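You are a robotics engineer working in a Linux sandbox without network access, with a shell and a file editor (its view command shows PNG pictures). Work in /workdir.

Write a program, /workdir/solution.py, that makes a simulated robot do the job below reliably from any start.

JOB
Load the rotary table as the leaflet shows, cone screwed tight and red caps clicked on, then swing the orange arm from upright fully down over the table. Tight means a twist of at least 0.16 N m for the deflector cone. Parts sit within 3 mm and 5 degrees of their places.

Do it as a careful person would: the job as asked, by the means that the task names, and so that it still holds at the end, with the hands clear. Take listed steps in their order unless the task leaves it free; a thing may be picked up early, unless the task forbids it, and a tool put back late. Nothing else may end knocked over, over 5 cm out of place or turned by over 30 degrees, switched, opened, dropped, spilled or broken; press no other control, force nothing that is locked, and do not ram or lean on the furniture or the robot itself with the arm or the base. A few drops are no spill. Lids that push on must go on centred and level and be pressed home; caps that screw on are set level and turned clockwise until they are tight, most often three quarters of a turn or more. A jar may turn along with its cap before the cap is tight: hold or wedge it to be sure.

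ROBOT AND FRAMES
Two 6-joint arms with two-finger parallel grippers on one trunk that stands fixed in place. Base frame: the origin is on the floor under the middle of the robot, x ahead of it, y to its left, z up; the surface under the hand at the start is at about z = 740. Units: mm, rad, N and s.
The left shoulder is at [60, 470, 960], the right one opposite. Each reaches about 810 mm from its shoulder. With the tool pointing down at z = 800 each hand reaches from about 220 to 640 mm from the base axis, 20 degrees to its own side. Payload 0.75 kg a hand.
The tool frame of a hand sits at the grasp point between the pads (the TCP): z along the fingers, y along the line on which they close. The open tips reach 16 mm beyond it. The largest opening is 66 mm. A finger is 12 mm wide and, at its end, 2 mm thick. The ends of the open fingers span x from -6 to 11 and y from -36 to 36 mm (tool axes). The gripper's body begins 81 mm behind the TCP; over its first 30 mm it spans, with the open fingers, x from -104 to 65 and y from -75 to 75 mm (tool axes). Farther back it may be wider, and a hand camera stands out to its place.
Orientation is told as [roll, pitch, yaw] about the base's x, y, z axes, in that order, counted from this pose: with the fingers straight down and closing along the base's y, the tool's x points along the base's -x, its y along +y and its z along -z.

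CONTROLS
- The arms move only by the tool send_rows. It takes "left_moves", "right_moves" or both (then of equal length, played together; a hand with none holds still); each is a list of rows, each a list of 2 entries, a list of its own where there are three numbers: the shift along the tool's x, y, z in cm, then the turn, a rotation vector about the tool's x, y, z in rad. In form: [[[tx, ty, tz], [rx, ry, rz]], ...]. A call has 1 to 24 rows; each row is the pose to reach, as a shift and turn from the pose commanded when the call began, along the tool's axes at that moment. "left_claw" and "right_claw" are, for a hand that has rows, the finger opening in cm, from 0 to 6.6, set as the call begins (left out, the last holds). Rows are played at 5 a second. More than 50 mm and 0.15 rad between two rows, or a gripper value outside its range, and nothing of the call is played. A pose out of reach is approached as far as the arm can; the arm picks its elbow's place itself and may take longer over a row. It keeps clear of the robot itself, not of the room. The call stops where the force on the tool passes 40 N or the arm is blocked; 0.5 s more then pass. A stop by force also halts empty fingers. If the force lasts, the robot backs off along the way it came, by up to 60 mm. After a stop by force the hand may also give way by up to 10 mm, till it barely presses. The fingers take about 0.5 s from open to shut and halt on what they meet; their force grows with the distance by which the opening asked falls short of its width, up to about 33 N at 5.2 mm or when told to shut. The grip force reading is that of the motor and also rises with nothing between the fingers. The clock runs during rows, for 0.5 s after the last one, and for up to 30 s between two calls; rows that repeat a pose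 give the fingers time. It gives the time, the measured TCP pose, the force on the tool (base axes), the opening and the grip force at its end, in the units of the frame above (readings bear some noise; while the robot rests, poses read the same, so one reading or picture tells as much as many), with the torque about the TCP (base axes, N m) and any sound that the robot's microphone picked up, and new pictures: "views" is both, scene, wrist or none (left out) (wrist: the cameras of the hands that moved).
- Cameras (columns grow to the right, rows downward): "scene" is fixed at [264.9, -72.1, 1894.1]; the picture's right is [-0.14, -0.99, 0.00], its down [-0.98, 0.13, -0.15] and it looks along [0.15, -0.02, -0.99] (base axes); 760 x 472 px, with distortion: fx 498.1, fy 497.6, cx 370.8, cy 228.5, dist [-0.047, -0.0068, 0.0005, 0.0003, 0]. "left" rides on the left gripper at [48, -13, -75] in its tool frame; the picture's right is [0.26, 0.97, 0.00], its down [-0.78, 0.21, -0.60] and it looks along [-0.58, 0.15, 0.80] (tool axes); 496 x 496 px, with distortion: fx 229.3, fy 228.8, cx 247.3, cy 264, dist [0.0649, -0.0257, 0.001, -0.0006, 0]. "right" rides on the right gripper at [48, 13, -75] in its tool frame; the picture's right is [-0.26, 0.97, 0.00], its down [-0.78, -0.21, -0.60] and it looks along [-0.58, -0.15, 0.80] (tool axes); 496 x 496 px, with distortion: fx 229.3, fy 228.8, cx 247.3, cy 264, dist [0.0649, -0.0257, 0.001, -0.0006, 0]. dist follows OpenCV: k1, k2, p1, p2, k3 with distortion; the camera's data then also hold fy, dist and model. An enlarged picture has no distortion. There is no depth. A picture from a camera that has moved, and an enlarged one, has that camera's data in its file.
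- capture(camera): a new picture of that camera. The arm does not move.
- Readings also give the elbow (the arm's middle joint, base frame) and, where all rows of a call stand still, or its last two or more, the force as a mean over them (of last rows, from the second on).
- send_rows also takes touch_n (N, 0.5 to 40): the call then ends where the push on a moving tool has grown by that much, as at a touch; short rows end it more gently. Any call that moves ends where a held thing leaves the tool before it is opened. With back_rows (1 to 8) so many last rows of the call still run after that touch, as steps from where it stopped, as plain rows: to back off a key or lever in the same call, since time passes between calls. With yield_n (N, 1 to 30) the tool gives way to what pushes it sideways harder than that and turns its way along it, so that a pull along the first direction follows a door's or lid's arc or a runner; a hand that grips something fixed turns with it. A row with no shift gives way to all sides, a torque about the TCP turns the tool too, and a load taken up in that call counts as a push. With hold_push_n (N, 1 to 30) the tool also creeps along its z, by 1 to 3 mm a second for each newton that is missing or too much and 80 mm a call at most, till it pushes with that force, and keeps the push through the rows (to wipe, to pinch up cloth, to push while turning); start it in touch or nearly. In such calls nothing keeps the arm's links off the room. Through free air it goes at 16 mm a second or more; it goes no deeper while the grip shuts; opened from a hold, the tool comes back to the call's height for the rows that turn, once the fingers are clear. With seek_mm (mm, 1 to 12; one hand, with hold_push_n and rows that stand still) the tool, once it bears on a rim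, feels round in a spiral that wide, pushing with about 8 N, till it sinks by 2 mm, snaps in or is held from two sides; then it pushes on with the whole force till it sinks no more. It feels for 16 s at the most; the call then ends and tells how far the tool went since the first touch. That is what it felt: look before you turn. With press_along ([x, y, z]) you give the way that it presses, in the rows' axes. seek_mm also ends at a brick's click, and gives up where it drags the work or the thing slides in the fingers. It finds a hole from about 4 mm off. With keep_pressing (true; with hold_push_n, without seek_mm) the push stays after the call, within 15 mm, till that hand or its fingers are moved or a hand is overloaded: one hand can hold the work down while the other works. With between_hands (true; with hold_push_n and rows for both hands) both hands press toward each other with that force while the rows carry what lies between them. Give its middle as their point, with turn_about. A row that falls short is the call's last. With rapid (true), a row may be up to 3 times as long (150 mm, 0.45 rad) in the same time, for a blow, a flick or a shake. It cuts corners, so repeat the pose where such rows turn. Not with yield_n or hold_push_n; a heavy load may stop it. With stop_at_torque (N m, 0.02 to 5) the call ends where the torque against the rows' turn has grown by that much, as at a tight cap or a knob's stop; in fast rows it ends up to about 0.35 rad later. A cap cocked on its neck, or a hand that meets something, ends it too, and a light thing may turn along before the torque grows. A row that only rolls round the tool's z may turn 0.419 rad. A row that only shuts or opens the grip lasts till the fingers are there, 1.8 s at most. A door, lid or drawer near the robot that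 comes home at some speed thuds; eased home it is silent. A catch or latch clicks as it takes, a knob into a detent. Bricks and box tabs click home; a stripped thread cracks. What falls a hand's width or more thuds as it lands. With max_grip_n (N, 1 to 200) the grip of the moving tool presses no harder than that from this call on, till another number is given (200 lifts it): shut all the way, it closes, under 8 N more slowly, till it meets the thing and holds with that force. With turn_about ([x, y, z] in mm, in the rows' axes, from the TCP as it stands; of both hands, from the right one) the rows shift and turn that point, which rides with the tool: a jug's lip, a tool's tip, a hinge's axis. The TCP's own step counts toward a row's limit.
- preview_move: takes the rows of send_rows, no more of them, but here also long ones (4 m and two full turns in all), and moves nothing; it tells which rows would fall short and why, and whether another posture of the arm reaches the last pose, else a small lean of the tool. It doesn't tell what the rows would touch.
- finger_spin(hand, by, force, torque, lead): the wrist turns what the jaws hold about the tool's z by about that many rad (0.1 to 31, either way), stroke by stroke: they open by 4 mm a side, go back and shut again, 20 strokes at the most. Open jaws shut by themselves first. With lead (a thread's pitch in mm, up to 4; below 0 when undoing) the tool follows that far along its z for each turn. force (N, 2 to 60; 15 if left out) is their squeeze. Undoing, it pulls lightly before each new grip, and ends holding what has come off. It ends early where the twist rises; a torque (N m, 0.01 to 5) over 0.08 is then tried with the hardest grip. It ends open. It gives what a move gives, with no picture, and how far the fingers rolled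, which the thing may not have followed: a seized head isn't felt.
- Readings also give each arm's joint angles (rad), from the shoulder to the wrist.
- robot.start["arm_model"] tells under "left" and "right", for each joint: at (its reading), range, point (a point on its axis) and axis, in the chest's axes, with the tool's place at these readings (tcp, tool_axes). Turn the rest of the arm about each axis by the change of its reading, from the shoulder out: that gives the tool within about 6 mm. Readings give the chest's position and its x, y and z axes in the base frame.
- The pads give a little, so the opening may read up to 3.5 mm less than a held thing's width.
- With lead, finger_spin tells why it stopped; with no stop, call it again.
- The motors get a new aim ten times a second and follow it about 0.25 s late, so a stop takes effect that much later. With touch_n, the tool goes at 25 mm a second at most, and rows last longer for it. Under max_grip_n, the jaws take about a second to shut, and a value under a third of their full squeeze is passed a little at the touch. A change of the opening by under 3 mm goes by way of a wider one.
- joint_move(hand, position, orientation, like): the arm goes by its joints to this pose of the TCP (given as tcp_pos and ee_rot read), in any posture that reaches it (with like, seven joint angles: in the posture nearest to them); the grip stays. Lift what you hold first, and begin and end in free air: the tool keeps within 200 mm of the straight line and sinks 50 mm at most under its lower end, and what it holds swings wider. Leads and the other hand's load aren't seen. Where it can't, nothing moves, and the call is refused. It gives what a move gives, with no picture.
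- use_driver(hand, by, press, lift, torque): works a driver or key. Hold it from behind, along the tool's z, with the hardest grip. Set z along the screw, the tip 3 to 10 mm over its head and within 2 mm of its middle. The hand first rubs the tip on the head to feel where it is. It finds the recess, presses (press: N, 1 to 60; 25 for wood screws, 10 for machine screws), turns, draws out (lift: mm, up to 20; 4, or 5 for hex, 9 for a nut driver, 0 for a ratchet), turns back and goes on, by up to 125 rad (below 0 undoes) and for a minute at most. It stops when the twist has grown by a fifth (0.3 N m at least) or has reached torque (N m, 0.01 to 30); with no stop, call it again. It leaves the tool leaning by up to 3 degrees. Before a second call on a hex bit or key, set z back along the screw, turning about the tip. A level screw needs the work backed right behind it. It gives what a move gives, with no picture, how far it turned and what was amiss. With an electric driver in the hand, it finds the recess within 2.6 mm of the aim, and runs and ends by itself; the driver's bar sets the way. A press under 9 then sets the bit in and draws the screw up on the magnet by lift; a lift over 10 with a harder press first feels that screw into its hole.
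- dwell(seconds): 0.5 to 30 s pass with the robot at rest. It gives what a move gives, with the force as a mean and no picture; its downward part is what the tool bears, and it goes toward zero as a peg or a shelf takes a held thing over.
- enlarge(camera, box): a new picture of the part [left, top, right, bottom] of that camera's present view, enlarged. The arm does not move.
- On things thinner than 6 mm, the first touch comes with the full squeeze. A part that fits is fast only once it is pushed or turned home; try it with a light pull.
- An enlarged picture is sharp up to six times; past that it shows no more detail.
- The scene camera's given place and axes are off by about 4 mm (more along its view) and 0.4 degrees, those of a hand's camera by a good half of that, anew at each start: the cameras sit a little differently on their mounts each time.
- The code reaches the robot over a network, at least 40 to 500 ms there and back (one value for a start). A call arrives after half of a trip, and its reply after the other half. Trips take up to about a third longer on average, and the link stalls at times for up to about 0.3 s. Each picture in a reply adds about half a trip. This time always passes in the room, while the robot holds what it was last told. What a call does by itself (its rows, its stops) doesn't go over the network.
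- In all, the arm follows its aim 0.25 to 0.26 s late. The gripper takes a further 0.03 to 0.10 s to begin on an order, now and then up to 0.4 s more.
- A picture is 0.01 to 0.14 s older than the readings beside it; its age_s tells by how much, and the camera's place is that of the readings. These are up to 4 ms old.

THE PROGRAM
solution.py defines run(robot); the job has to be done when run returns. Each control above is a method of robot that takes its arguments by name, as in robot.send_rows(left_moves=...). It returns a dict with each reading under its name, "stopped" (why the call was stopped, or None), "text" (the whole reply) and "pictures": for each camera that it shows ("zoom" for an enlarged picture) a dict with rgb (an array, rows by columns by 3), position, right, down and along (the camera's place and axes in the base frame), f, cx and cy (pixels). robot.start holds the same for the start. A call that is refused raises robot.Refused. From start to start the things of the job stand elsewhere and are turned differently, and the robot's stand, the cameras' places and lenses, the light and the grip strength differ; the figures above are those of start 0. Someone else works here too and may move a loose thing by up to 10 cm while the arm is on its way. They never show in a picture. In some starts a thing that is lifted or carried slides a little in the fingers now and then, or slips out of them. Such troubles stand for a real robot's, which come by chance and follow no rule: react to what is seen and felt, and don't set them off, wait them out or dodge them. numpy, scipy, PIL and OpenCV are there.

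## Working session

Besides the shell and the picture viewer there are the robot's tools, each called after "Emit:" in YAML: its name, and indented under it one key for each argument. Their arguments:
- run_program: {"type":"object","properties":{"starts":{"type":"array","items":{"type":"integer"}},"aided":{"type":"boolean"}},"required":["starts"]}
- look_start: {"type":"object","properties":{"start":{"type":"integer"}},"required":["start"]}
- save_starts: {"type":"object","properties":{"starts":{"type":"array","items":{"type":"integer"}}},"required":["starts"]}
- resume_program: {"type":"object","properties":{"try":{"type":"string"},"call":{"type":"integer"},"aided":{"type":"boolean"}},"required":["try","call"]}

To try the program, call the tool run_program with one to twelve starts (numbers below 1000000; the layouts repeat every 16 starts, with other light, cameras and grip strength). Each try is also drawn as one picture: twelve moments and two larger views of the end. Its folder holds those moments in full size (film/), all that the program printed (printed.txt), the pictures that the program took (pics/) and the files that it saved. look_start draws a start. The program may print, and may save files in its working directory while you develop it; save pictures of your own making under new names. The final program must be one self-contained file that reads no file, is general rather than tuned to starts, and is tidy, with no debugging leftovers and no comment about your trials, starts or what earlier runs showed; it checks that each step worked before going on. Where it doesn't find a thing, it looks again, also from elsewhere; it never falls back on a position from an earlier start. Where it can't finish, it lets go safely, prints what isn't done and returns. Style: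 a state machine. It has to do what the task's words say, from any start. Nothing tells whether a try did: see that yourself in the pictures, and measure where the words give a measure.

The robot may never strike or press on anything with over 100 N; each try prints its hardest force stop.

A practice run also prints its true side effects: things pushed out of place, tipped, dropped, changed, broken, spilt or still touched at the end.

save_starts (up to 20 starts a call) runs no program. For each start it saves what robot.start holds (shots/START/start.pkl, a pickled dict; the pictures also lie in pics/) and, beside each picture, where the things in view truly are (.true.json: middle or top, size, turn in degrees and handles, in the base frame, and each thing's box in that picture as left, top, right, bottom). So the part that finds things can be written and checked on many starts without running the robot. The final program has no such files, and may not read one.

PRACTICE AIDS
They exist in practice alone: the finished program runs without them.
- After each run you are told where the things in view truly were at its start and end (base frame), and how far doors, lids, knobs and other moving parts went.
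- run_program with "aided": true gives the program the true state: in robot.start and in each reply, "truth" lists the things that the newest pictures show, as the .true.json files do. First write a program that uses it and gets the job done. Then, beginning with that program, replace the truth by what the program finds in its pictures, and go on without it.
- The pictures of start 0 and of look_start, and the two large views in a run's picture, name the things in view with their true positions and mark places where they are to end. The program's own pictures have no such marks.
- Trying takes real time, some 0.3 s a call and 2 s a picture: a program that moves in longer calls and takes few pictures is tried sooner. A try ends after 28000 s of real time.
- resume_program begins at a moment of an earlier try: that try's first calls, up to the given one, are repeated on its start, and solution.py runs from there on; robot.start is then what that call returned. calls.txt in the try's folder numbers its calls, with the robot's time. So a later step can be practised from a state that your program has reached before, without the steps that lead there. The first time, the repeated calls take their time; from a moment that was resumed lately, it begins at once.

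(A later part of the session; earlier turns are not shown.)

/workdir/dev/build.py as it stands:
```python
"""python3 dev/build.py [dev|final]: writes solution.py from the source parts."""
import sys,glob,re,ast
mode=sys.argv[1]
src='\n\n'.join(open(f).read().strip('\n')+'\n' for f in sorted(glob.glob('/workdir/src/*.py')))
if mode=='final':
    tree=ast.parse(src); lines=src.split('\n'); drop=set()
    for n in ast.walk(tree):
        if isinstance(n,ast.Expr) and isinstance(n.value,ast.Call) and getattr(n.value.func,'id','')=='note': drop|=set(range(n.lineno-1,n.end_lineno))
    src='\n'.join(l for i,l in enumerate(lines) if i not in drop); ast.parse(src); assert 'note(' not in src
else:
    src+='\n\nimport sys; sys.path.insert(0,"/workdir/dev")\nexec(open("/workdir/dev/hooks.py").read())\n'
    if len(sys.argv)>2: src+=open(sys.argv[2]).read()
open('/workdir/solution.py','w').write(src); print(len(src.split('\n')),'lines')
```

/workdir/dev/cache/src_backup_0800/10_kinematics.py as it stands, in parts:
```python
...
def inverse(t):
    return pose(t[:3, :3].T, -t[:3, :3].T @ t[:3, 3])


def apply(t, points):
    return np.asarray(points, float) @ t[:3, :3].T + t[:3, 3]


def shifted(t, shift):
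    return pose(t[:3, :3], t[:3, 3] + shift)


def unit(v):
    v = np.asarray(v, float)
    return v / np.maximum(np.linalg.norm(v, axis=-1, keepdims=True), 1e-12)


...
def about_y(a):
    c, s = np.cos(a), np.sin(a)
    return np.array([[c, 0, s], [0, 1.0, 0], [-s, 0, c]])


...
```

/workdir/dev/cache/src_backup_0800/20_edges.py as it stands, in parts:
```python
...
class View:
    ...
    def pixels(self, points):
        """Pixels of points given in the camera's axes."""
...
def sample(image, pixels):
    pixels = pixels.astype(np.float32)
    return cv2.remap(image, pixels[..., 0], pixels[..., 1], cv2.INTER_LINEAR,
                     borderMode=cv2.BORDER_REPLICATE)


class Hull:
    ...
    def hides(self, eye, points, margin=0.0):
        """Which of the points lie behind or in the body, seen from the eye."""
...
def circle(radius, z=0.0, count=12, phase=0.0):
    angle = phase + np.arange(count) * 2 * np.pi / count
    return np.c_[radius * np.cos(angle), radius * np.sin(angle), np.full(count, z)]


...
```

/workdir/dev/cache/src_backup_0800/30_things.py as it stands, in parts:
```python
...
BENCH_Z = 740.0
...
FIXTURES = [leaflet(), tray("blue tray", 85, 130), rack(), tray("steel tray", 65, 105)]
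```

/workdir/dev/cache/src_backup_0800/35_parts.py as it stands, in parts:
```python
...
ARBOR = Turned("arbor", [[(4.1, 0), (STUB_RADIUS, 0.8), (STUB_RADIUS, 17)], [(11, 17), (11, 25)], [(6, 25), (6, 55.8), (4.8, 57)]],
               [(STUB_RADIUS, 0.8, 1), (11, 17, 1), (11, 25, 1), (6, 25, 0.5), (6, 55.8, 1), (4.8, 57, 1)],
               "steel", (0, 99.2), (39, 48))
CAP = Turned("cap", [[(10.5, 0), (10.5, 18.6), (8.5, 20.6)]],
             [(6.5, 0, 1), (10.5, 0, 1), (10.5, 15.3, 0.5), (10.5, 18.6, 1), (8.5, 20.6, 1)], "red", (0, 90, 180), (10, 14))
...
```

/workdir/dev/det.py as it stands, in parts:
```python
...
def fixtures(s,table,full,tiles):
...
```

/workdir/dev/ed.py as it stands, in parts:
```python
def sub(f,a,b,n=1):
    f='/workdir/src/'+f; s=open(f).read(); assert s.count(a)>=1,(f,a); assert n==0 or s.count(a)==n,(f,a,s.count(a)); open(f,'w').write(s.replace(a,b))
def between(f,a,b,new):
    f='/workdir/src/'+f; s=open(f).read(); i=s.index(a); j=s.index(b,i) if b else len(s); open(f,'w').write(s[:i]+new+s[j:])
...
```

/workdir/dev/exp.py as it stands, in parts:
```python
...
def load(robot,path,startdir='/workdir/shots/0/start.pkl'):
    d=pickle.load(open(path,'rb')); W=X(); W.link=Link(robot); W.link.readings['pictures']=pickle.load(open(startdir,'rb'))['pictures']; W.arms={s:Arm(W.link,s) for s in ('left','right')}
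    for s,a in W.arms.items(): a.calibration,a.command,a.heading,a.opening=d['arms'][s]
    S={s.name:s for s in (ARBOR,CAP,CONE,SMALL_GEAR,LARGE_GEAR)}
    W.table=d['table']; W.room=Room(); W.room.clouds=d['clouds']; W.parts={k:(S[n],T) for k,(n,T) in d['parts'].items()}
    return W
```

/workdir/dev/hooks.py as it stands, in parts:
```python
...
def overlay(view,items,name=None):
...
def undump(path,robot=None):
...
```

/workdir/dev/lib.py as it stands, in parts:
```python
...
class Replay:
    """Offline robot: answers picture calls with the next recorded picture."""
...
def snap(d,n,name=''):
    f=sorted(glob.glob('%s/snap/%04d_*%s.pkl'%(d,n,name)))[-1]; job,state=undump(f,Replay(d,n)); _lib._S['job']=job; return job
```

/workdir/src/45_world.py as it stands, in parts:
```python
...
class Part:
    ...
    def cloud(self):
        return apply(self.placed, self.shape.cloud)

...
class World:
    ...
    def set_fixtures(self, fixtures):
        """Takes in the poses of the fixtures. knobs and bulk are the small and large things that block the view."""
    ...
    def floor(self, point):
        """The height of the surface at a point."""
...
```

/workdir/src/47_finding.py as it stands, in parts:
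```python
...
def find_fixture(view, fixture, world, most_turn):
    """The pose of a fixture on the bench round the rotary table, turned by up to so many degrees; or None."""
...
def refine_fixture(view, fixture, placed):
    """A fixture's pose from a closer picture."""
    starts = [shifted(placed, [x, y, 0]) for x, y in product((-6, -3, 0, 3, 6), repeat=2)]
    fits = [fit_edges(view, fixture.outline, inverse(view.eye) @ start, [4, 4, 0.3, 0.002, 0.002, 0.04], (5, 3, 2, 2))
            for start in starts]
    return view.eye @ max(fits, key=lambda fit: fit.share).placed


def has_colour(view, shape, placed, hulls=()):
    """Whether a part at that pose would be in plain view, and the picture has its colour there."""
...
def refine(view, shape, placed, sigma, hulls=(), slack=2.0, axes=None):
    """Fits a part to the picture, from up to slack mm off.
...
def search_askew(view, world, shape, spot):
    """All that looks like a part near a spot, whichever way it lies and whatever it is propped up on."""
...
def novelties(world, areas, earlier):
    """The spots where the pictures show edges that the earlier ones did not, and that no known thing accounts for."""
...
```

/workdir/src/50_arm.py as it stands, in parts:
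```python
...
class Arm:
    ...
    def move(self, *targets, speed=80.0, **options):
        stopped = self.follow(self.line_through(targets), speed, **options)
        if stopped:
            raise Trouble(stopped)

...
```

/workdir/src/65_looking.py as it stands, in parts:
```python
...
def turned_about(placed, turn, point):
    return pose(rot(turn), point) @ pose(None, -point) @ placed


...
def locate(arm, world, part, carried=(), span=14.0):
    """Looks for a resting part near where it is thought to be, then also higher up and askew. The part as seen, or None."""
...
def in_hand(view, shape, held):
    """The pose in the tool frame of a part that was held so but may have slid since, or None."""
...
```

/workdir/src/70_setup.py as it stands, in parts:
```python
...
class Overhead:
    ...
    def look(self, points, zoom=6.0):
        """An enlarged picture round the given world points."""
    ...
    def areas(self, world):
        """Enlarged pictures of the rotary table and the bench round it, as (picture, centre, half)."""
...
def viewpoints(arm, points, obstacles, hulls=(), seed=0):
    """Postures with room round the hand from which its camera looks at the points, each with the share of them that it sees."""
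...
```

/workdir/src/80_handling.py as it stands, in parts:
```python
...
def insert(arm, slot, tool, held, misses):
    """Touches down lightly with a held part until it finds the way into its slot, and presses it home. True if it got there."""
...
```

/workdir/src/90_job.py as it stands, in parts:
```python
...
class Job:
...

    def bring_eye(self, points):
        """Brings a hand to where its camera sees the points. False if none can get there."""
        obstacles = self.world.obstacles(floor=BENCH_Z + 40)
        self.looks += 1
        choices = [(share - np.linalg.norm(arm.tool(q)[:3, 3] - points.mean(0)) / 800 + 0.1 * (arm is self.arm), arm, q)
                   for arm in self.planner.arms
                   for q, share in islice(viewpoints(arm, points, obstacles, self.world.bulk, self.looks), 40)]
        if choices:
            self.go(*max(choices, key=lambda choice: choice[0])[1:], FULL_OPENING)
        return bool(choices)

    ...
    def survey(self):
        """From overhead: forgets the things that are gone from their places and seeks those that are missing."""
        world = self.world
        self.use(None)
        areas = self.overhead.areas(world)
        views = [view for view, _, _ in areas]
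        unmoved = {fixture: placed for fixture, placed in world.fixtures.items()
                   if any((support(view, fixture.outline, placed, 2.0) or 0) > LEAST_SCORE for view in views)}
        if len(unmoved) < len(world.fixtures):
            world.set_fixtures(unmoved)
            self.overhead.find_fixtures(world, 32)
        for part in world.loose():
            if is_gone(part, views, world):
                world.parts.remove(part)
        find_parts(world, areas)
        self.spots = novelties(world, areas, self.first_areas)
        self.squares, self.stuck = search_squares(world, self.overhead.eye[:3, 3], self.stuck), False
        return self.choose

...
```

```bash
cd /workdir/dev; export OMP_NUM_THREADS=1 OPENBLAS_NUM_THREADS=1
nohup python3 -u plan.py 13 1 3 14 0 2 4 5 6 7 8 10 11 12 15 9 > /tmp/plan_all.txt 2>&1 &
cat > /tmp/t44.py <<'EOF'
import sys; sys.path.insert(0,'/workdir/dev')
from lib import *
import time
d='/workdir/runs/026_start29'; R=rec.load(d)
job=snap(d,294,'choose'); w=job.world; T=w.table
job.link.robot.n=284; areas=job.overhead.areas(w)
keep={f:p for f,p in w.fixtures.items() if f.name!='steel tray'}; w.set_fixtures(keep)
p=find_fixture(areas[6][0],FIXTURES[3],w,32); p=refine_fixture(areas[6][0],FIXTURES[3],p); w.set_fixtures({**keep,FIXTURES[3]:p})
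spots=novelties(w,areas,job.first_areas)
a=job.arms[1]
n=561
job.link.readings=R[n-1][3]; job.link.robot.n=n-1; v=a.look(); t=time.time(); F=sorted(search_askew(v,w,ARBOR,spots[0]),key=lambda p:-p.score)
print(n,'%.0fs'%(time.time()-t),[(round(p.score,2),(p.middle-T[:3,3]).round(1),p.placed[:3,2].round(2)) for p in F[:6]])
print(v.focal, v.size)
im=overlay(v,[(ARBOR.outline,inverse(v.eye)@f.placed,[],(0,255,0)) for f in F[:1]])
cv2.imwrite('/tmp/a.jpg',cv2.resize(im,None,fx=2,fy=2))
EOF
python3 /tmp/t44.py
```

```text
  fixture steel tray 0.460577074927335 (array([113.79, 274.46, -47.92]), np.float64(8.329706391605072))
  novelty 0.08340175 [ 45.07 354.99 -29.  ]
  novelty 0.063718796 [185.07 194.95 -29.  ]
  novelty 0.06255737 [155.07 384.95 -29.  ]
  novelty 0.058574848 [ 55.07 244.99 -33.  ]
561 6s [(np.float64(0.12), array([ 38.8, 355.4,  -7.5]), array([-0.84, -0.12, -0.53])), (np.float64(0.11), array([ 37. , 356.8, -26.2]), array([-0.86, -0.19, -0.47])), (np.float64(0.08), array([ 33. , 334.1,  -2.7]), array([-0.11, -0.32,  0.94])), (np.float64(0.08), array([ 36.4, 336.5,  -2.3]), array([ 0.2 ,  0.39, -0.9 ])), (np.float64(0.08), array([ 35.3, 337.9,  -2.6]), array([ 0.12,  0.48, -0.87])), (np.float64(0.06), array([ 34.8, 336.6,  -4.7]), array([ 0.03,  0.33, -0.94]))]
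[393.1 393.1] [496 496]
```

View /tmp/a.jpg

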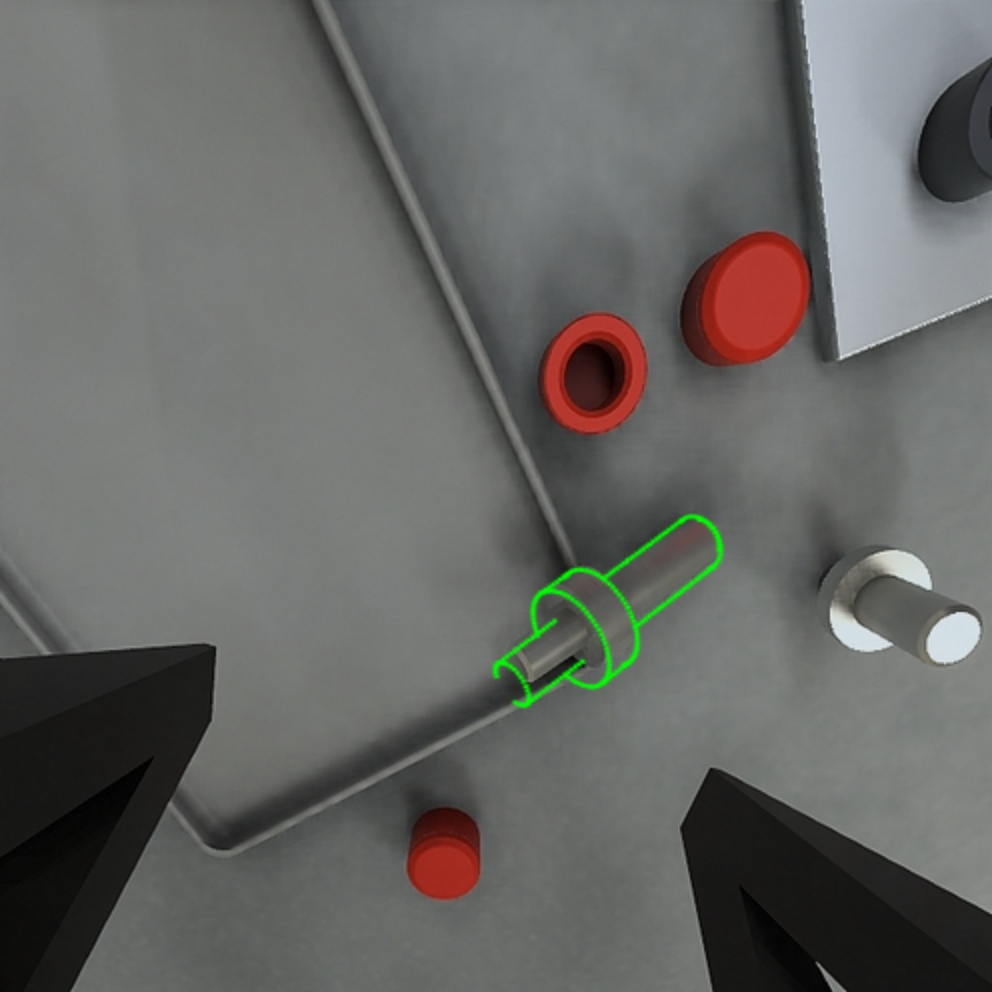

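```bash
cd /workdir/dev; export OMP_NUM_THREADS=1 OPENBLAS_NUM_THREADS=1
cat ed.py
cat > /tmp/e1.py <<'EOF'
import sys; sys.path.insert(0,'/workdir/dev')
from ed import *
between(F,'    found = []\n    for _, placed in sorted(hits, key=lambda hit: -hit[0])[:30]:','def novelties','''
    def fitted(placed):
        for slack in (3.5, 2.0):
            part = refine(view, shape, placed, [12, 12, 12, 0.2, 0.2, 0.2], hulls, slack)
            placed, part.view = part.placed, view
        sound = BENCH_Z - 4 < part.cloud[:, 2].min() < world.floor(part.middle) + 65 and has_colour(view, shape, placed, hulls)
        return [part] * bool(sound)

    found = [part for _, placed in sorted(hits, key=lambda hit: -hit[0])[:30] for part in fitted(placed)]
    for best in sorted(found, key=lambda part: -part.score)[:3]:
        for depth, turn in product((-12, 0, 12), circle(0.15, 0, 4) @ about_y(np.pi / 2).T @ view.eye[:3, :3].T):
            found += fitted(shifted(turned_about(best.placed, turn, best.middle), depth * unit(best.middle - view.eye[:3, 3])))
    return found


''')
EOF
python3 /tmp/e1.py; sed -n '/^def search_askew/,/^def novelties/p' ../src/47_finding.py;  python3 /tmp/t44.py | tail -2
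```

```text
def sub(f,a,b,n=1):
    f='/workdir/src/'+f; s=open(f).read(); assert s.count(a)>=1,(f,a); assert n==0 or s.count(a)==n,(f,a,s.count(a)); open(f,'w').write(s.replace(a,b))
def between(f,a,b,new):
    f='/workdir/src/'+f; s=open(f).read(); i=s.index(a); j=s.index(b,i) if b else len(s); open(f,'w').write(s[:i]+new+s[j:])
K,E,T,P,R,W,F,A,RT,G,L,S,H,J='10_kinematics.py 20_edges.py 30_things.py 35_parts.py 40_room.py 45_world.py 47_finding.py 50_arm.py 55_route.py 60_grasps.py 65_looking.py 70_setup.py 80_handling.py 90_job.py'.split()
def search_askew(view, world, shape, spot):
    """All that looks like a part near a spot, whichever way it lies and whatever it is propped up on."""
    view = world.unexplained(view)
    step = max(1.2, 1.5 * np.linalg.norm(spot - view.eye[:3, 3]) / view.focal[0])
    hulls = view.fingers + [hull.moved(inverse(view.eye)) for hull in world.bulk]
    tilts = np.linspace(0, np.pi, len(shape.postures(1.0)) // 2 + 1)
    starts = [pose(about_z(heading) @ about_y(tilt) @ about_z(phase), spot + rise * UP) @ pose(None, -shape.middle)
              for tilt in tilts for heading in shape.postures(tilt) for phase in shape.phases for rise in (0, 28)]
    hits = [hit for start in starts for hit in slide(view, lambda e: shape.outline(e, step), start, 35.0, 1.2, axes=view.eye[:3, :2].T)]

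    def fitted(placed):
        for slack in (3.5, 2.0):
            part = refine(view, shape, placed, [12, 12, 12, 0.2, 0.2, 0.2], hulls, slack)
            placed, part.view = part.placed, view
        sound = BENCH_Z - 4 < part.cloud[:, 2].min() < world.floor(part.middle) + 65 and has_colour(view, shape, placed, hulls)
        return [part] * bool(sound)

    found = [part for _, placed in sorted(hits, key=lambda hit: -hit[0])[:30] for part in fitted(placed)]
    for best in sorted(found, key=lambda part: -part.score)[:3]:
        for depth, turn in product((-12, 0, 12), circle(0.15, 0, 4) @ about_y(np.pi / 2).T @ view.eye[:3, :3].T):
            found += fitted(shifted(turned_about(best.placed, turn, best.middle), depth * unit(best.middle - view.eye[:3, 3])))
    return found


def novelties(world, areas, earlier):
561 7s [(np.float64(0.31), array([ 35.3, 360.2, -32.7]), array([-0.9 , -0.12, -0.42])), (np.float64(0.31), array([ 35.3, 360.2, -32.7]), array([-0.9 , -0.12, -0.42])), (np.float64(0.31), array([ 35.3, 360.2, -32.7]), array([-0.9 , -0.12, -0.42])), (np.float64(0.31), array([ 35.3, 360.2, -32.7]), array([-0.9 , -0.12, -0.42])), (np.float64(0.31), array([ 35.3, 360.2, -32.6]), array([-0.9 , -0.12, -0.42])), (np.float64(0.31), array([ 35.3, 360.2, -32.7]), array([-0.9 , -0.12, -0.42]))]
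[393.1 393.1] [496 496]
```

```bash
cd /workdir/dev; export OMP_NUM_THREADS=1 OPENBLAS_NUM_THREADS=1
cat > /tmp/e1.py <<'EOF'
import sys; sys.path.insert(0,'/workdir/dev')
from ed import *
sub(F,"circle(0.15, 0, 4) @ about_y(np.pi / 2).T @ view.eye[:3, :3].T","circle(0.15, 0, 4) @ view.eye[:3, :3].T")
sub(J,'''    def bring_eye(self, points):
        """Brings a hand to where its camera sees the points. False if none can get there."""
        obstacles = self.world.obstacles(floor=BENCH_Z + 40)
        self.looks += 1
''','''    def bring_eye(self, points, part=None):
        """Brings a hand to where its camera sees the points, which may be those of a part. False if none can get there."""
        world, obstacles = self.world, self.world.obstacles(floor=BENCH_Z + 40)
        hulls = world.bulk + [other.hull for other in world.parts if other is not part and 30 < np.linalg.norm(other.middle - points.mean(0)) < 90]
        self.looks += 1
''')
sub(J,"viewpoints(arm, points, obstacles, self.world.bulk, self.looks)","viewpoints(arm, points, obstacles, hulls, self.looks)")
sub(J,"self.spots = novelties(world, areas, self.first_areas)","self.spots = 2 * novelties(world, areas, self.first_areas)")
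EOF
python3 /tmp/e1.py
python3 - <<'EOF'
import sys; sys.path.insert(0,'/workdir/dev')
from ed import *
sub(J,'''    def bring_eye(self, points, part=None):
        """Brings a hand to where its camera sees the points, which may be those of a part. False if none can get there."""''','''    def bring_eye(self, points):
        """Brings a hand to where its camera sees the points. False if none can get there."""''')
sub(J,"[other.hull for other in world.parts if other is not part and 30 < np.linalg.norm(other.middle - points.mean(0)) < 90]","[part.hull for part in world.parts if 30 < np.linalg.norm(part.middle - points.mean(0)) < 90]")
EOF
python3 /tmp/t44.py | tail -2 | cut -c1-200; cat /tmp/plan_all.txt
```

```text
561 8s [(np.float64(0.31), array([ 35.3, 360.2, -32.5]), array([-0.9 , -0.12, -0.42])), (np.float64(0.31), array([ 35.3, 360.2, -32.6]), array([-0.9 , -0.12, -0.42])), (np.float64(0.31), array([ 35.3,
[393.1 393.1] [496 496]
13 [ 445. -120.] t 50 worst 32.9 Lca~[-150.   90.]:-8.4T9.7 co:0.9 ar:0.1 ar:0.4 ar:1.1 ar:1.8 Lar:2.3 Lar~[-150.   30.]:10.9l0.30 ar:2.1 la:0.0 sm:0.4 la:1.0 sm:2.1 sm:2.3 la:3.2 ca:0.8 Lca:3.6 Lca:4.0l0.55 Lca:5.8l0.85 Lca:6.6l0.70 Lca~[-150.   50.]:12.5l0.30 ca:3.4
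```

```bash
cd /workdir; ls runs/026_start29/snap | grep -E '^02[6-9]' | head -20; sed -n 280,286p runs/026_start29/calls.txt | cut -c1-150
f=$(ls runs/026_start29/snap/0283_*survey.pkl | tail -1); echo "RESUME='/workdir/$f'" > extra.py; cat extra.py; python3 dev/build.py dev extra.py; rm -f STOP
```

```text
0260_072_pick.pkl
0264_073_push.pkl
0274_074_carry.pkl
0276_075_aim.pkl
0277_076_place.pkl
0282_077_check.pkl
0283_078_survey.pkl
0294_079_choose.pkl
0294_080_sweep.pkl
0296_081_choose.pkl
0296_082_sweep.pkl
0298_083_choose.pkl
0298_084_sweep.pkl
280 640.5 s send_rows
281 642.0 s send_rows
282 644.1 s send_rows
283 644.5 s enlarge
284 648.8 s send_rows
285 649.1 s enlarge
286 649.7 s enlarge
RESUME='/workdir/runs/026_start29/snap/0283_078_survey.pkl'
2764 lines
```

Emit:
resume_program:
  try: "026_start29"
  call: 283

```text
start 29: the program ran to its end; ended at 2539 s after 874 calls; force stops 0; side effects: arbor cap is still touched; picture: runs/027_start29/film.png
truly, at the start (base frame, mm): arbor middle [530.0, 200.0, 772.0], turned -14.0 degrees; large gear middle [610.0, -359.0, 748.0], turned 84.0 degrees; arbor middle [287.0, -74.0, 768.0], turned -133.0 degrees; small gear middle [402.0, -378.0, 752.0], turned -68.0 degrees; arbor middle [357.0, -255.0, 768.0], turned 129.0 degrees; large gear middle [671.0, -199.0, 748.0], turned 143.0 degrees; arbor middle [446.0, 20.0, 768.0], turned 143.0 degrees; small gear middle [299.0, -335.0, 748.0], turned -47.0 degrees; arbor middle [331.0, -68.0, 768.0], turned -14.0 degrees; large gear middle [637.0, -513.0, 748.0], turned 83.0 degrees; arbor middle [435.0, 258.0, 768.0], turned -97.0 degrees; small gear middle [397.0, -606.0, 748.0], turned 32.0 degrees; mask cap middle [565.0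, 150.0, 754.0], turned -142.0 degrees; mask cap middle [460.0, 205.0, 750.0], turned 73.0 degrees; mask cap middle [581.0, 33.0, 750.0], turned -153.0 degrees; mask cap middle [652.0, 158.0, 750.0], turned 114.0 degrees
truly, at the end (base frame, mm): arbor middle [522.0, -159.0, 817.0], turned -74.0 degrees; large gear middle [456.0, -198.0, 822.0], turned 112.0 degrees; arbor middle [455.0, -198.0, 817.0], turned -157.0 degrees; small gear middle [522.0, -159.0, 822.0], turned 59.0 degrees; arbor middle [388.0, -159.0, 817.0], turned 144.0 degrees; large gear middle [387.0, -81.0, 822.0], turned 40.0 degrees; arbor middle [523.0, -81.0, 817.0], turned 23.0 degrees; small gear middle [455.0, -42.0, 822.0], turned 176.0 degrees; arbor middle [387.0, -81.0, 817.0], turned 43.0 degrees; large gear middle [522.0, -81.0, 822.0], turned 111.0 degrees; arbor middle [455.0, -42.0, 817.0], turned 18.0 degrees; small gear middle [388.0, -159.0, 822.0], turned 102.0 degrees; mask cap middle [447.0, -348.0, 794.0], turned -54.0 degrees; mask cap middle [465.0, 110.0, 750.0], turned -20.0 degrees; mask cap middle [455.0, -198.0, 841.0], turned 158.0 degrees; mask cap middle [652.0, 158.0, 750.0], turned 114.0 degrees
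approach: the cap is not where it was seen
place: the cap did not go home
place: the cap did not go home
place: the cap did not go home
place: the cap did not go home
place: the cap did not go home
place: the cap did not go home
place: the cap did not go home
place: the cap did not go home
place: the cap did not go home
place: the cap did not go home
place: the cap did not go home
place: the cap did not go home
place: the cap did not go home
place: the cap did not go home
place: the cap did not go home
place: the cap did not go home
place: the cap did not go home
place: the cap did not go home
place: the cap did not go home
place: the cap did not go home
place: the cap did not go home
place: the cap did not go home
place: the cap did not go home
place: the cap did not go home
place: the cap did not go home
place: the cap did not go home
place: the cap did not go home
place: the cap did not go home
place: the cap did not go home
place: the cap did not go home
place: the cap did not go home
place: the cap did not go home
place: the cap did not go home
place: the cap did not go home
place: the cap did not go home
place: the cap did not go home
dev limit
```

```bash
cd /workdir; cat /tmp/plan_all.txt | cut -c1-400; grep -E 'APPROACH|!!|SURVEY|SWEEP|HUNT|VERIFY|INSPECT|missing|novelty|fixture' runs/027_start29/log.txt | sed 's/  */ /g' | cut -c1-170 | head -130
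```

```text
13 [ 445. -120.] t 50 worst 32.9 Lca~[-150.   90.]:-8.4T9.7 co:0.9 ar:0.1 ar:0.4 ar:1.1 ar:1.8 Lar:2.3 Lar~[-150.   30.]:10.9l0.30 ar:2.1 la:0.0 sm:0.4 la:1.0 sm:2.1 sm:2.3 la:3.2 ca:0.8 Lca:3.6 Lca:4.0l0.55 Lca:5.8l0.85 Lca:6.6l0.70 Lca~[-150.   50.]:12.5l0.30 ca:3.4
1 [ 454. -317.] t 41 worst 23.1 ca~[ -70. -210.]:4.7l0.70 la~[ -10. -230.]:-1.4T2.1 co:0.3 ar:0.0 ar:0.4 ar:1.4 ar:2.3 ar:4.6l0.70 Lar~[-150.  130.]:11.4l0.70 ar:0.0 la:0.0 sm:0.4 la:0.4 la:0.9 sm:1.8 sm:2.2 ca:0.7 ca:1.1 ca:1.5 ca:1.8 ca:6.5l0.70 Lca~[-170.  270.]:11.2l0.30 ca:2.8
3 [ 453. -322.] t 26 worst 7.3 co:1.5 ar:0.0 ar:0.4 ar:1.3 ar:1.8 ar:1.9 Lca~[-30. 390.]:0.1 ar~[ -38. -230.]:14.7l1.80 ar:2.7 sm:0.4 sm:0.8 la:1.3 sm:1.3 la:3.1 la:4.8l-0.30 ca:0.9 ca:1.7 ca:4.4l0.55 ca:4.4l0.30 ca:7.9l0.70 ca:10.0l0.85
14 [ 454. -219.] t 18 worst 2.6 ar~[  10. -270.]:5.6l1.00 co:0.1 ar:0.0 ar:0.4 ar:1.2 ar:3.2 Lar:5.1l1.00 ar:8.1l0.85 la:0.1 sm:0.6 la:1.2 sm:2.1 la:4.4l0.55 sm:12.5l-0.70 ca:0.7 ca:1.1 ca:1.6 ca:2.4 ca:4.9l0.55 ca:7.4l0.70
PUSH right cap [153.  74.] by [-11.  30.] merit 14.2 
PUSH right cap [142. 104.] by [-12.   0.] merit 6.1 
0 [ 506. -168.] t 284 worst 118.8 PUSH right cap [153.  74.] by [-11.  30.] merit 14.2  PUSH right cap [142. 104.] by [-12.   0.] merit 6.1  ca~[ -10. -230.]:-1.0T2.1 co:6.2l0.70 ar:0.1 ar:0.5 ar:1.3 ar:1.4 Lar:4.4l0.70 Lar:7.1l-0.85 sm:0.5 la:0.5 la:1.9 sm:2.2 sm:2.3 la:5.6l0.70 ca:0.8 ca:1.2 Lca:6.0l0.85 Lca:6.8l0.70 Lca~[-150.  130.]:13.8l0.30 ca:2.9 ca:14.1l0.85
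2 [ 455. -228.] t 16 worst 1.7 co:1.1 ar:0.0 ar:0.4 ar:2.5 Lar:5.8l0.85 Lar:6.4l0.85 ar:8.8l0.85 la:0.0 la:0.4 sm:0.6 sm:1.3 sm:2.4 la:2.6 ca:0.7 ca:1.2 ca:4.9l0.55 ca:6.8l0.70 Lca:7.9l0.85 Lca:9.7l0.85
4 [ 456. -320.] t 42 worst 16.1 co:3.5 ar:0.0 ar:0.4 ar:3.3 ar:3.8 ar:5.5l0.70 Lar~[-10. 390.]:21.2l1.80 ar:6.5l1.20 la:0.1 sm:0.4 la:0.6 sm:0.9 sm:1.3 la:1.8 ca:0.7 ca:2.5 ca:3.0 ca:4.3l0.55 ca:4.2l0.55 Lca~[-150.  330.]:8.8l-0.00 ca:0.7
5 [ 453. -320.] t 44 worst 23.4 ca~[ -50. -250.]:9.7l0.85 sm~[  70. -190.]:0.2T0.4 co:0.9 ar:0.0 ar:2.6 ar:3.6 ar:4.0 Lar~[-30. 410.]:9.5l-0.00 ar:2.5 Lar~[-30. 410.]:15.9l1.20 ar:2.5 la:0.0 sm:0.4 sm:0.8 la:1.1 sm:3.3 la:5.1l0.30 ca:0.7 ca:1.1 ca:1.5 ca:2.5 ca:2.5 ca:5.7l0.55
6 [ 451. -317.] t 29 worst 3.0 co:0.1 ar:0.0 ar:0.4 ar:1.3 ar:0.9 ar:1.3 ar:3.0 la:0.0 sm:0.4 la:0.9 sm:1.9 la:2.9 sm:4.1l0.30 ca:1.2 ca:2.6 ca:2.4 ca:6.1l0.70 ca:6.0l0.30 Lca~[-30. 370.]:11.2l0.30 ca:3.3
7 [ 461. -177.] t 17 worst 2.0 co:0.9 ar:2.5 ar:2.7 ar:2.6 Lar:3.8 Lar:4.2l0.70 ar:6.8l0.85 la:0.1 sm:0.4 la:0.7 sm:0.8 la:0.9 sm:3.4 ca:0.7 Lca:4.9l0.70 Lca:5.7l0.55 ca:7.5l0.70 Lca~[-150.  110.]:9.8l0.30 ca:1.1 Lca~[-150.  110.]:11.8l0.30 ca:3.3
8 [ 447. -117.] t 40 worst 25.8 co:0.0 ar:0.1 ar:0.4 Lar:2.3 Lar:2.4 ar:3.5 Lar~[-42. 150.]:26.5l1.80 ar:10.0l1.20 la:0.0 sm:0.4 sm:1.4 sm:1.7 la:1.9 la:3.1 ca:2.4 Lca:3.5 Lca:4.1l0.30 ca:5.5l0.55 Lca:6.0l0.70 Lca~[-150.  150.]:10.3l-0.00 ca:2.7
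10 [ 462. -165.] t 62 worst 27.3 Lca~[ 10. 410.]:-6.9T7.7 ar~[ -10. -230.]:-10.7T11.7 co:0.3 ar:0.0 ar:0.5 ar:1.3 ar:2.8 Lar:3.5 Lar:4.9l1.20 sm:0.4 la:0.9 sm:1.0 sm:1.5 la:1.7 la:2.1 ca:0.7 Lca:5.4l0.55 Lca:5.8l0.55 Lca:9.5l1.00 Lca:10.7l1.00 Lca~[-150.   90.]:11.3l0.30 ca:3.4
11 [ 461. -322.] t 26 worst 8.0 co:1.4 ar:0.0 ar:0.4 ar:0.8 ar:0.8 ar:1.8 ar:4.2l0.70 la:0.0 sm:0.4 la:0.5 la:1.0 sm:1.3 sm:1.0 ca:0.7 ca:3.2 ca:4.3l0.55 ca:4.4l0.55 ca:5.0l0.55 ca:14.0l-0.30
12 [ 460. -315.] t 20 worst 1.5 co:0.1 ar:0.0 ar:1.2 ar:1.0 ar:2.2 ar:2.7 ar:7.2l0.85 la:0.6 sm:1.3 sm:1.2 sm:0.9 la:1.5 la:2.4 ca:1.0 ca:2.8 ca:2.5 ca:4.5l0.55 ca:5.2l0.55 Lca~[-70. 370.]:10.3l0.30 ca:2.1
15 [ 456. -322.] t 64 worst 21.5 sm~[ -50. -270.]:-4.7T5.4 co:3.0 ar:0.0 ar:0.4 ar:1.3 ar:4.5l-0.55 ar:5.5l0.70 ca~[-150.  130.]:4.2l0.70 ar~[ 98. 210.]:-5.1T6.3 ar:5.9l1.20 la:0.0 sm:0.4 la:0.5 sm:0.8 la:1.8 sm:3.1 ca:0.7 ca:1.1 ca:3.4 ca:3.5 ca:6.1l0.70 Lca~[-50. 370.]:12.2l0.55 ca:2.3
PUSH left cap [150.  64.] by [-20.   2.] merit 10.8 
PUSH left cap [200.  70.] by [13. 29.] merit 6.9 
PUSH left cap [213.  99.] by [ 5. 31.] merit 7.8 
PUSH left cap [219. 130.] by [ 0. 32.] merit 9.0 
9 [ 451. -121.] t 470 worst 136.0 PUSH left cap [150.  64.] by [-20.   2.] merit 10.8  Lca~[-150.   30.]:-1.2T2.7 PUSH left cap [200.  70.] by [13. 29.] merit 6.9  PUSH left cap [213.  99.] by [ 5. 31.] merit 7.8  PUSH left cap [219. 130.] by [ 0. 32.] merit 9.0  Lca~[ 70. 230.]:-9.4T10.7 co:1.5 ar:0.3 Lar:2.6 Lar:2.8 Lar:4.1l0.85 Lar:4.3l0.70 ar:8.7l0.85 la:0.2 sm:0.4 la:0.9 sm:2.2 sm:1.7 la:7.5l
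[0 644] SURVEY 
[12 649] fixture steel tray 0.33 (array([118.11, 270.71, -47.97]), np.float64(11.645545534419407))
[13 649] novelty 0.11 [ 45.07 354.99 -29. ]
[13 649] novelty 0.09 [175.07 344.95 -33. ]
[13 649] novelty 0.07 [155.07 394.95 -33. ]
[13 649] novelty 0.07 [185.07 194.95 -29. ]
[13 649] missing ['arbor'] low [('arbor', 0.23, [141.0, 114.0, -38.0]), ('large gear', 0.41, [216.0, -78.0, -40.0]), ('large gear', 0.42, [182.0, -392.0, -40.0])]
[13 649] VERIFY 
[15 688] HUNT 
[18 698] missing [] low [('arbor', 0.29, [140.0, 113.0, -38.0]), ('arbor', 0.36, [36.0, 360.0, -33.0]), ('large gear', 0.41, [216.0, -78.0, -40.0])]
[18 698] APPROACH left arbor at [-20. 378. -21.] tilt 0 -> STOP[-21. 378. -49.] cost -8.1 room 40.0 lean 0.60 PUSH arbor [140. 113. -38.] by [ 8. 31. 0.]
[46 786] SURVEY 
[57 791] novelty 0.11 [ 45.07 354.99 -29. ]
[57 791] novelty 0.09 [175.07 344.95 -33. ]
[57 791] novelty 0.07 [185.07 194.95 -29. ]
[57 791] novelty 0.07 [155.07 394.95 -33. ]
[57 791] missing ['arbor'] low [('arbor', 0.27, [137.0, 146.0, -38.0]), ('arbor', 0.29, [-23.0, 379.0, -21.0]), ('large gear', 0.41, [216.0, -78.0, -40.0])]
[57 791] VERIFY 
[59 822] HUNT 
[61 827] missing [] low [('arbor', 0.29, [-23.0, 379.0, -21.0]), ('arbor', 0.29, [135.0, 147.0, -39.0]), ('arbor', 0.35, [36.0, 360.0, -33.0])]
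[61 827] APPROACH left arbor at [135. 147. -39.] tilt 99 -> STOP[ 10. 142. -33.] cost -4.8 room 6.2 lean -1.55 TIGHT
[63 861] APPROACH left arbor at [136. 146. -39.] tilt 99 -> STOP[-10. 150. -33.] cost -4.4 room 5.7 lean 1.62 TIGHT
[66 900] APPROACH left arbor at [136. 146. -39.] tilt 99 -> STOP[-10. 150. -33.] cost -4.3 room 6.2 lean 1.60 TIGHT
[83 960] APPROACH left arbor at [-23. 379. -21.] tilt 0 -> slot[ 0. 78. 1.] cost 2.7 room 34.9 lean 0.55
[102 998] APPROACH left arbor at [ 10. 170. -39.] tilt 99 -> STOP[ 10. 142. -33.] cost 20.8 room 16.0 lean 1.50
[118 1046] APPROACH left arbor at [ 9. 171. -39.] tilt 99 -> slot[68. 39. 1.] cost 6.7 room 7.9 lean 1.20
[149 1096] APPROACH left cap at [ 31. 314. -38.] tilt 0 -> STOP[-150. 90. -48.] cost 4.1 room 4.1 lean -0.00
[168 1157] APPROACH left cap at [ -3. 313. -38.] tilt 0 -> STOP[ 10. 230. -48.] cost 1.2 room 10.6 lean -0.00
[184 1207] APPROACH left cap at [102. 413. -38.] tilt 0 -> STOP[ 10. 170. -48.] cost 2.1 room 8.6 lean 0.30
[186 1230] !! approach: the cap is not where it was seen
[186 1230] SURVEY 
[197 1235] novelty 0.11 [ 45.07 354.99 -29. ]
[197 1235] novelty 0.09 [175.07 344.95 -33. ]
[197 1235] novelty 0.07 [155.07 394.95 -33. ]
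[197 1235] novelty 0.07 [185.07 194.95 -29. ]
[197 1235] missing ['arbor'] low [('cap', 0.29, [10.0, 230.0, -38.0]), ('cap', 0.29, [-149.0, 89.0, -38.0]), ('large gear', 0.41, [216.0, -78.0, -40.0])]
[197 1235] HUNT 
[199 1267] missing [] low [('cap', 0.29, [10.0, 230.0, -38.0]), ('cap', 0.29, [-149.0, 89.0, -38.0]), ('arbor', 0.33, [36.0, 360.0, -33.0])]
[199 1267] APPROACH left arbor at [ 36. 360. -33.] tilt 115 -> STOP[ 10. 358. -33.] cost -11.0 room 11.1 lean -1.88 TIGHT
[214 1324] APPROACH left arbor at [ 4. 331. -39.] tilt 99 -> STOP[-150. 10. -48.] cost 15.3 room 5.6 lean 1.20
[235 1366] APPROACH right arbor at [-149. 9. -19.] tilt 0 -> slot[ 68. -39. 1.] cost 2.7 room 24.8 lean 0.30
[257 1407] INSPECT 
[259 1413] APPROACH right large gear at [ 155. -239. -40.] tilt 0 -> slot[ -0. -78. 26.] cost 0.3 room 21.8 lean -0.00
[276 1447] APPROACH right small gear at [ -58. -486. -40.] tilt 0 -> slot[-68. -39. 26.] cost 0.5 room 21.8 lean -0.00
[292 1478] APPROACH right large gear at [ 182. -392. -40.] tilt 0 -> slot[68. 39. 26.] cost 1.0 room 15.6 lean 0.30
[313 1519] APPROACH right small gear at [ -53. -258. -36.] tilt 0 -> slot[ 68. -39. 26.] cost 2.2 room 15.6 lean 0.30
[330 1556] APPROACH right small gear at [-156. -215. -40.] tilt 0 -> slot[ 0. 78. 26.] cost 1.7 room 15.5 lean 0.30
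[347 1594] APPROACH right large gear at [216. -78. -40.] tilt 0 -> slot[-68. 39. 26.] cost 3.7 room 12.2 lean 0.55
[365 1633] INSPECT 
[367 1639] APPROACH right cap at [-149. 89. -38.] tilt 2 -> slot[ -0. -78. 42.] cost 1.0 room 10.4 lean -0.00
[381 1670] !! place: the cap did not go home
[390 1684] !! place: the cap did not go home
[398 1696] !! place: the cap did not go home
[406 1708] !! place: the cap did not go home
[415 1722] APPROACH right cap at [ -10. -230. -32.] tilt 0 -> slot[ -0. -78. 42.] cost 1.5 room 25.7 lean -0.00
[431 1751] !! place: the cap did not go home
[441 1765] !! place: the cap did not go home
[449 1777] !! place: the cap did not go home
[458 1790] !! place: the cap did not go home
[467 1804] APPROACH right cap at [ -10. -229. -32.] tilt 0 -> slot[ -0. -78. 42.] cost 2.8 room 39.4 lean -0.00
[481 1830] !! place: the cap did not go home
[490 1844] !! place: the cap did not go home
[498 1855] !! place: the cap did not go home
[506 1867] !! place: the cap did not go home
[515 1881] APPROACH right cap at [-150. 51. -37.] tilt 0 -> slot[ -0. -78. 42.] cost 2.8 room 23.1 lean 0.30
[531 1911] APPROACH right cap at [ -10. -229. -32.] tilt 0 -> slot[-68. -39. 42.] cost 3.1 room 32.1 lean 0.30
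[549 1950] !! place: the cap did not go home
[558 1964] !! place: the cap did not go home
[567 1977] !! place: the cap did not go home
[575 1989] !! place: the cap did not go home
[584 2004] APPROACH right cap at [ 111. -189. -37.] tilt 0 -> slot[-68. -39. 42.] cost 3.9 room 25.8 lean -0.00
[598 2033] !! place: the cap did not go home
[606 2045] !! place: the cap did not go home
[614 2057] !! place: the cap did not go home
[622 2068] !! place: the cap did not go home
[631 2083] APPROACH right cap at [ -9. -229. -32.] tilt 0 -> slot[-68. -39. 42.] cost 3.8 room 36.2 lean -0.30
[649 2117] !! place: the cap did not go home
[657 2131] !! place: the cap did not go home
[670 2151] !! place: the cap did not go home
[679 2166] !! place: the cap did not go home
[688 2180] APPROACH left cap at [-95. 366. -38.] tilt 0 -> slot[ 0. 78. 42.] cost 4.4 room 10.6 lean 0.55
[707 2222] APPROACH right cap at [ -9. -230. -32.] tilt 0 -> slot[68. 39. 42.] cost 4.5 room 21.5 lean 0.55
[725 2270] !! place: the cap did not go home
[734 2283] !! place: the cap did not go home
[742 2295] !! place: the cap did not go home
[750 2306] !! place: the cap did not go home
[760 2328] APPROACH right cap at [ -8. -228. -32.] tilt 0 -> slot[-68. -39. 42.] cost 4.9 room 29.3 lean -0.55
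[777 2366] !! place: the cap did not go home
[786 2380] !! place: the cap did not go home
[797 2398] !! place: the cap did not go home
[809 2417] !! place: the cap did not go home
[818 2433] APPROACH right cap at [ -10. -230. -32.] tilt 0 -> slot[-68. -39. 42.] cost 5.1 room 31.7 lean 0.30
[838 2480] !! place: the cap did not go home
[849 2496] !! place: the cap did not go home
[861 2514] !! place: the cap did not go home
[871 2529] !! place: the cap did not go home
[874 2539] !! dev limit
```

View /workdir/runs/027_start29/film.png

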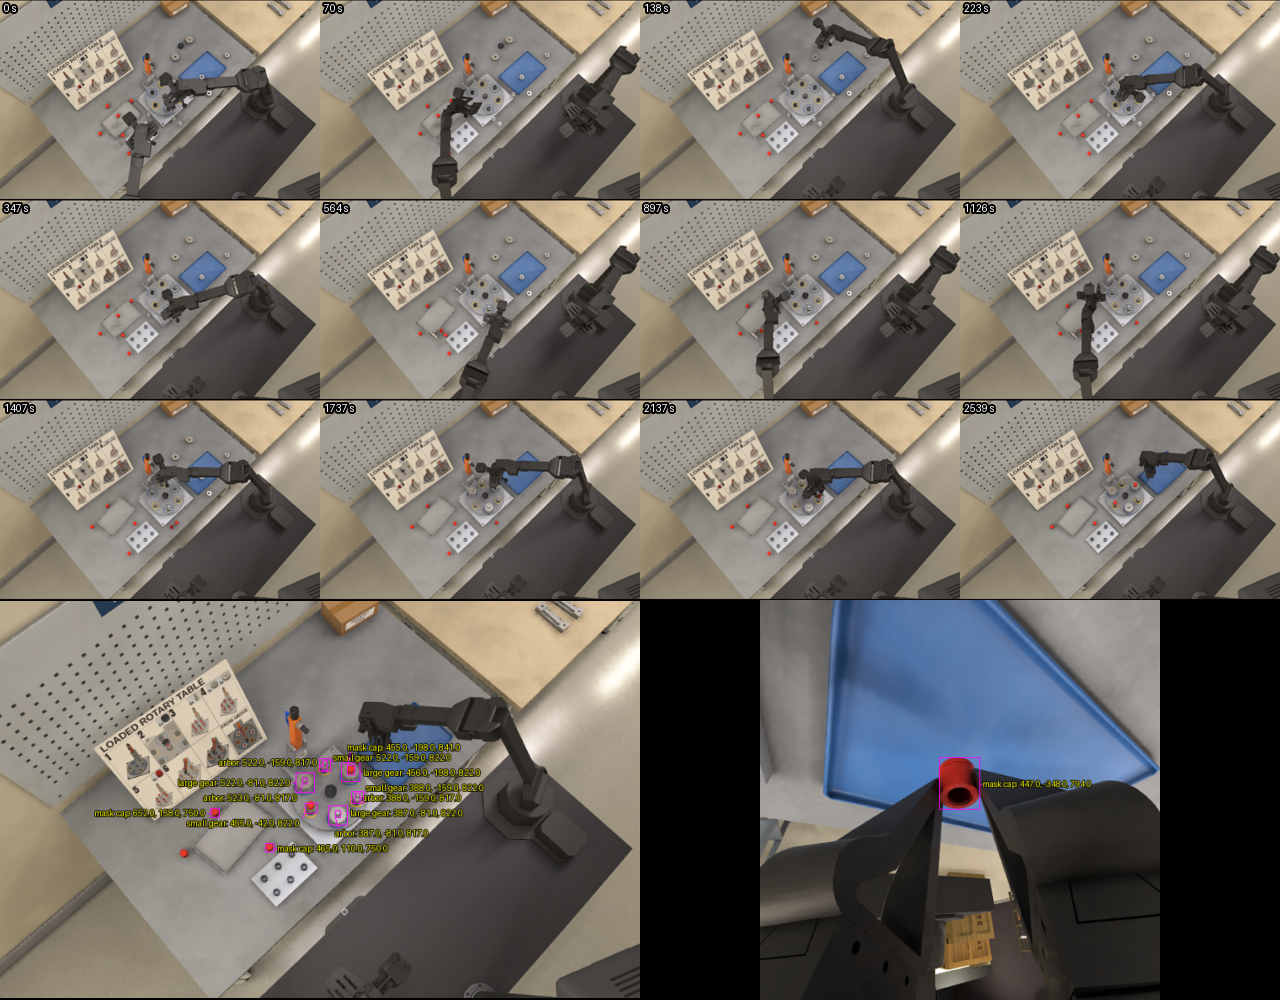

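```bash
cd /workdir/dev; export OMP_NUM_THREADS=1 OPENBLAS_NUM_THREADS=1
cat > t45.py <<'EOF'
from lib import *
import lib, glob
def ratio(view,placed,hulls):
    local=apply(inverse(placed),view.eye[:3,3]); tw=unit(local-CAP.middle)[2]; z=CAP.height*(tw>0); out=[]
    for r in (3.5,8.0):
        p=apply(inverse(view.eye)@placed,circle(r,z,24)); k=~np.any([h.hides(np.zeros(3),p) for h in hulls]+[np.zeros(24,bool)],axis=0)
        out.append(np.median(sample(view.rgb,view.pixels(p[k])[None])[0,:,0]) if k.any() else np.nan)
    return round(float(tw),2),round(float(out[0]/out[1]),2)
res=[]
def nt(kind,*a):
    if kind in('locate','in hand','on slot'): res.append((kind[:3],round(float(a[2].score),2),*ratio(a[0],a[2].placed,a[3])))
lib.note=nt
for d in sys.argv[1:]:
    R=rec.load(d); print(d)
    if '027' in d: lib.FIRST='/workdir/runs/026_start29'
    else: lib.FIRST=None
    for f in sorted(glob.glob(d+'/snap/*_approach.pkl')+glob.glob(d+'/snap/*_aim.pkl')):
        n=int(f.split('/')[-1][:4])
        if n>(560 if '027' in d else 2000): continue
        try: job,st=undump(f,Replay.__new__(Replay))
        except Exception as e: print(e); continue
        if job.move.part.shape is not CAP: continue
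        rb=job.link.robot; rb.d=d; rb.R=R
        k=next(i for i in range(n+1,len(R)) if R[i][1] in('enlarge','capture')); job.link.readings=next(R[i][3] for i in range(k-1,0,-1) if 'time' in R[i][3]); rb.n=k-1
        res.clear(); a=job.move.arm
        if st=='approach': locate(a,job.world,job.move.part)
        else: in_hand(a.look(),CAP,job.held)
        print(n,res[0],end=' | ')
    print()
EOF
timeout 560 python3 t45.py ../runs/027_start29 ../runs/026_start26 ../runs/026_start27 ../runs/026_start28
```

```text
../runs/027_start29
149 ('loc', 0.45, 0.94, 0.35) | 161 ('in ', 0.35, 0.88, 0.55) | 168 ('loc', 0.55, 0.95, 0.99) | 177 ('in ', 0.45, 0.87, 0.88) | 184 ('loc', 0.0, 0.83, 0.98) | 367 ('loc', 0.38, 0.94, 0.33) | 374 ('in ', 0.37, 0.86, 0.38) | 382 ('in ', 0.36, 0.83, 0.37) | 391 ('in ', 0.36, 0.83, 0.42) | 399 ('in ', 0.34, 0.82, 0.43) | 408 ('in ', 0.4, 0.82, 0.6) | 415 ('loc', 0.42, 0.94, 0.26) | 422 ('in ', 0.3, 0.86, 0.48) | 432 ('in ', 0.28, 0.84, 0.46) | 442 ('in ', 0.27, 0.84, 0.48) | 450 ('in ', 0.28, 0.84, 0.47) | 460 ('in ', 0.34, 0.84, 0.61) | 467 ('loc', 0.42, 0.95, 0.24) | 474 ('in ', 0.35, 0.87, 0.43) | 482 ('in ', 0.33, 0.83, 0.38) | 491 ('in ', 0.32, 0.82, 0.44) | 499 ('in ', 0.32, 0.82, 0.45) | 508 ('in ', 0.38, 0.81, 0.62) | 515 ('loc', 0.55, 0.87, 1.0) | 522 ('in ', 0.46, 0.72, 1.1) | 531 ('loc', 0.47, 0.86, 0.29) | 542 ('in ', 0.38, 0.73, 0.5) | 550 ('in ', 0.38, 0.72, 0.53) | 559 ('in ', 0.39, 0.72, 0.52) | 
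../runs/026_start26
355 ('loc', 0.61, 0.95, 0.99) | 362 ('in ', 0.44, 0.89, 1.08) | 373 ('loc', 0.64, 0.75, 1.0) | 382 ('in ', 0.42, 0.53, 1.09) | 392 ('loc', 0.58, 0.73, 0.95) | 400 ('in ', 0.41, 0.53, 1.09) | 412 ('loc', 0.6, 0.49, 0.99) | 444 ('in ', 0.38, 0.1, 1.06) | 453 ('loc', 0.55, 0.84, 0.97) | 460 ('in ', 0.4, 0.71, 1.12) | 467 ('loc', 0.58, 0.87, 1.0) | 477 ('in ', 0.46, 0.73, 1.05) | 486 ('loc', 0.56, 0.76, 0.98) | 495 ('in ', 0.47, 0.49, 1.16) | 502 ('loc', 0.58, 0.87, 0.99) | 513 ('in ', 0.46, 0.73, 0.99) | 
../runs/026_start27
321 ('loc', 0.63, 0.94, 1.0) | 328 ('in ', 0.4, 0.87, 1.07) | 338 ('loc', 0.61, 0.87, 1.01) | 346 ('in ', 0.43, 0.71, 1.21) | 355 ('loc', 0.58, 0.72, 1.02) | 364 ('in ', 0.52, 0.53, 1.06) | 373 ('loc', 0.55, 0.76, 0.98) | 383 ('in ', 0.51, 0.58, 1.1) | 392 ('loc', 0.56, 0.73, 1.05) | 401 ('in ', 0.46, 0.55, 1.13) | 410 ('loc', 0.55, 0.99, 0.92) | 418 ('in ', 0.51, 0.98, 1.07) | 
../runs/026_start28
340 ('loc', 0.61, 0.95, 0.98) | 347 ('in ', 0.39, 0.88, 1.02) | 356 ('loc', 0.54, 0.95, 0.97) | 364 ('in ', 0.41, 0.88, 0.94) | 373 ('loc', 0.58, 0.86, 1.01) | 381 ('in ', 0.46, 0.72, 0.92) | 390 ('loc', 0.56, 0.87, 0.98) | 397 ('in ', 0.45, 0.7, 1.17) | 406 ('loc', 0.58, 0.77, 1.01) | 417 ('in ', 0.48, 0.53, 1.08) | 426 ('loc', 0.55, 0.87, 1.0) | 436 ('in ', 0.44, 0.69, 1.04) | 443 ('loc', 0.58, 0.86, 1.01) | 453 ('in ', 0.45, 0.73, 1.1) | 
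```

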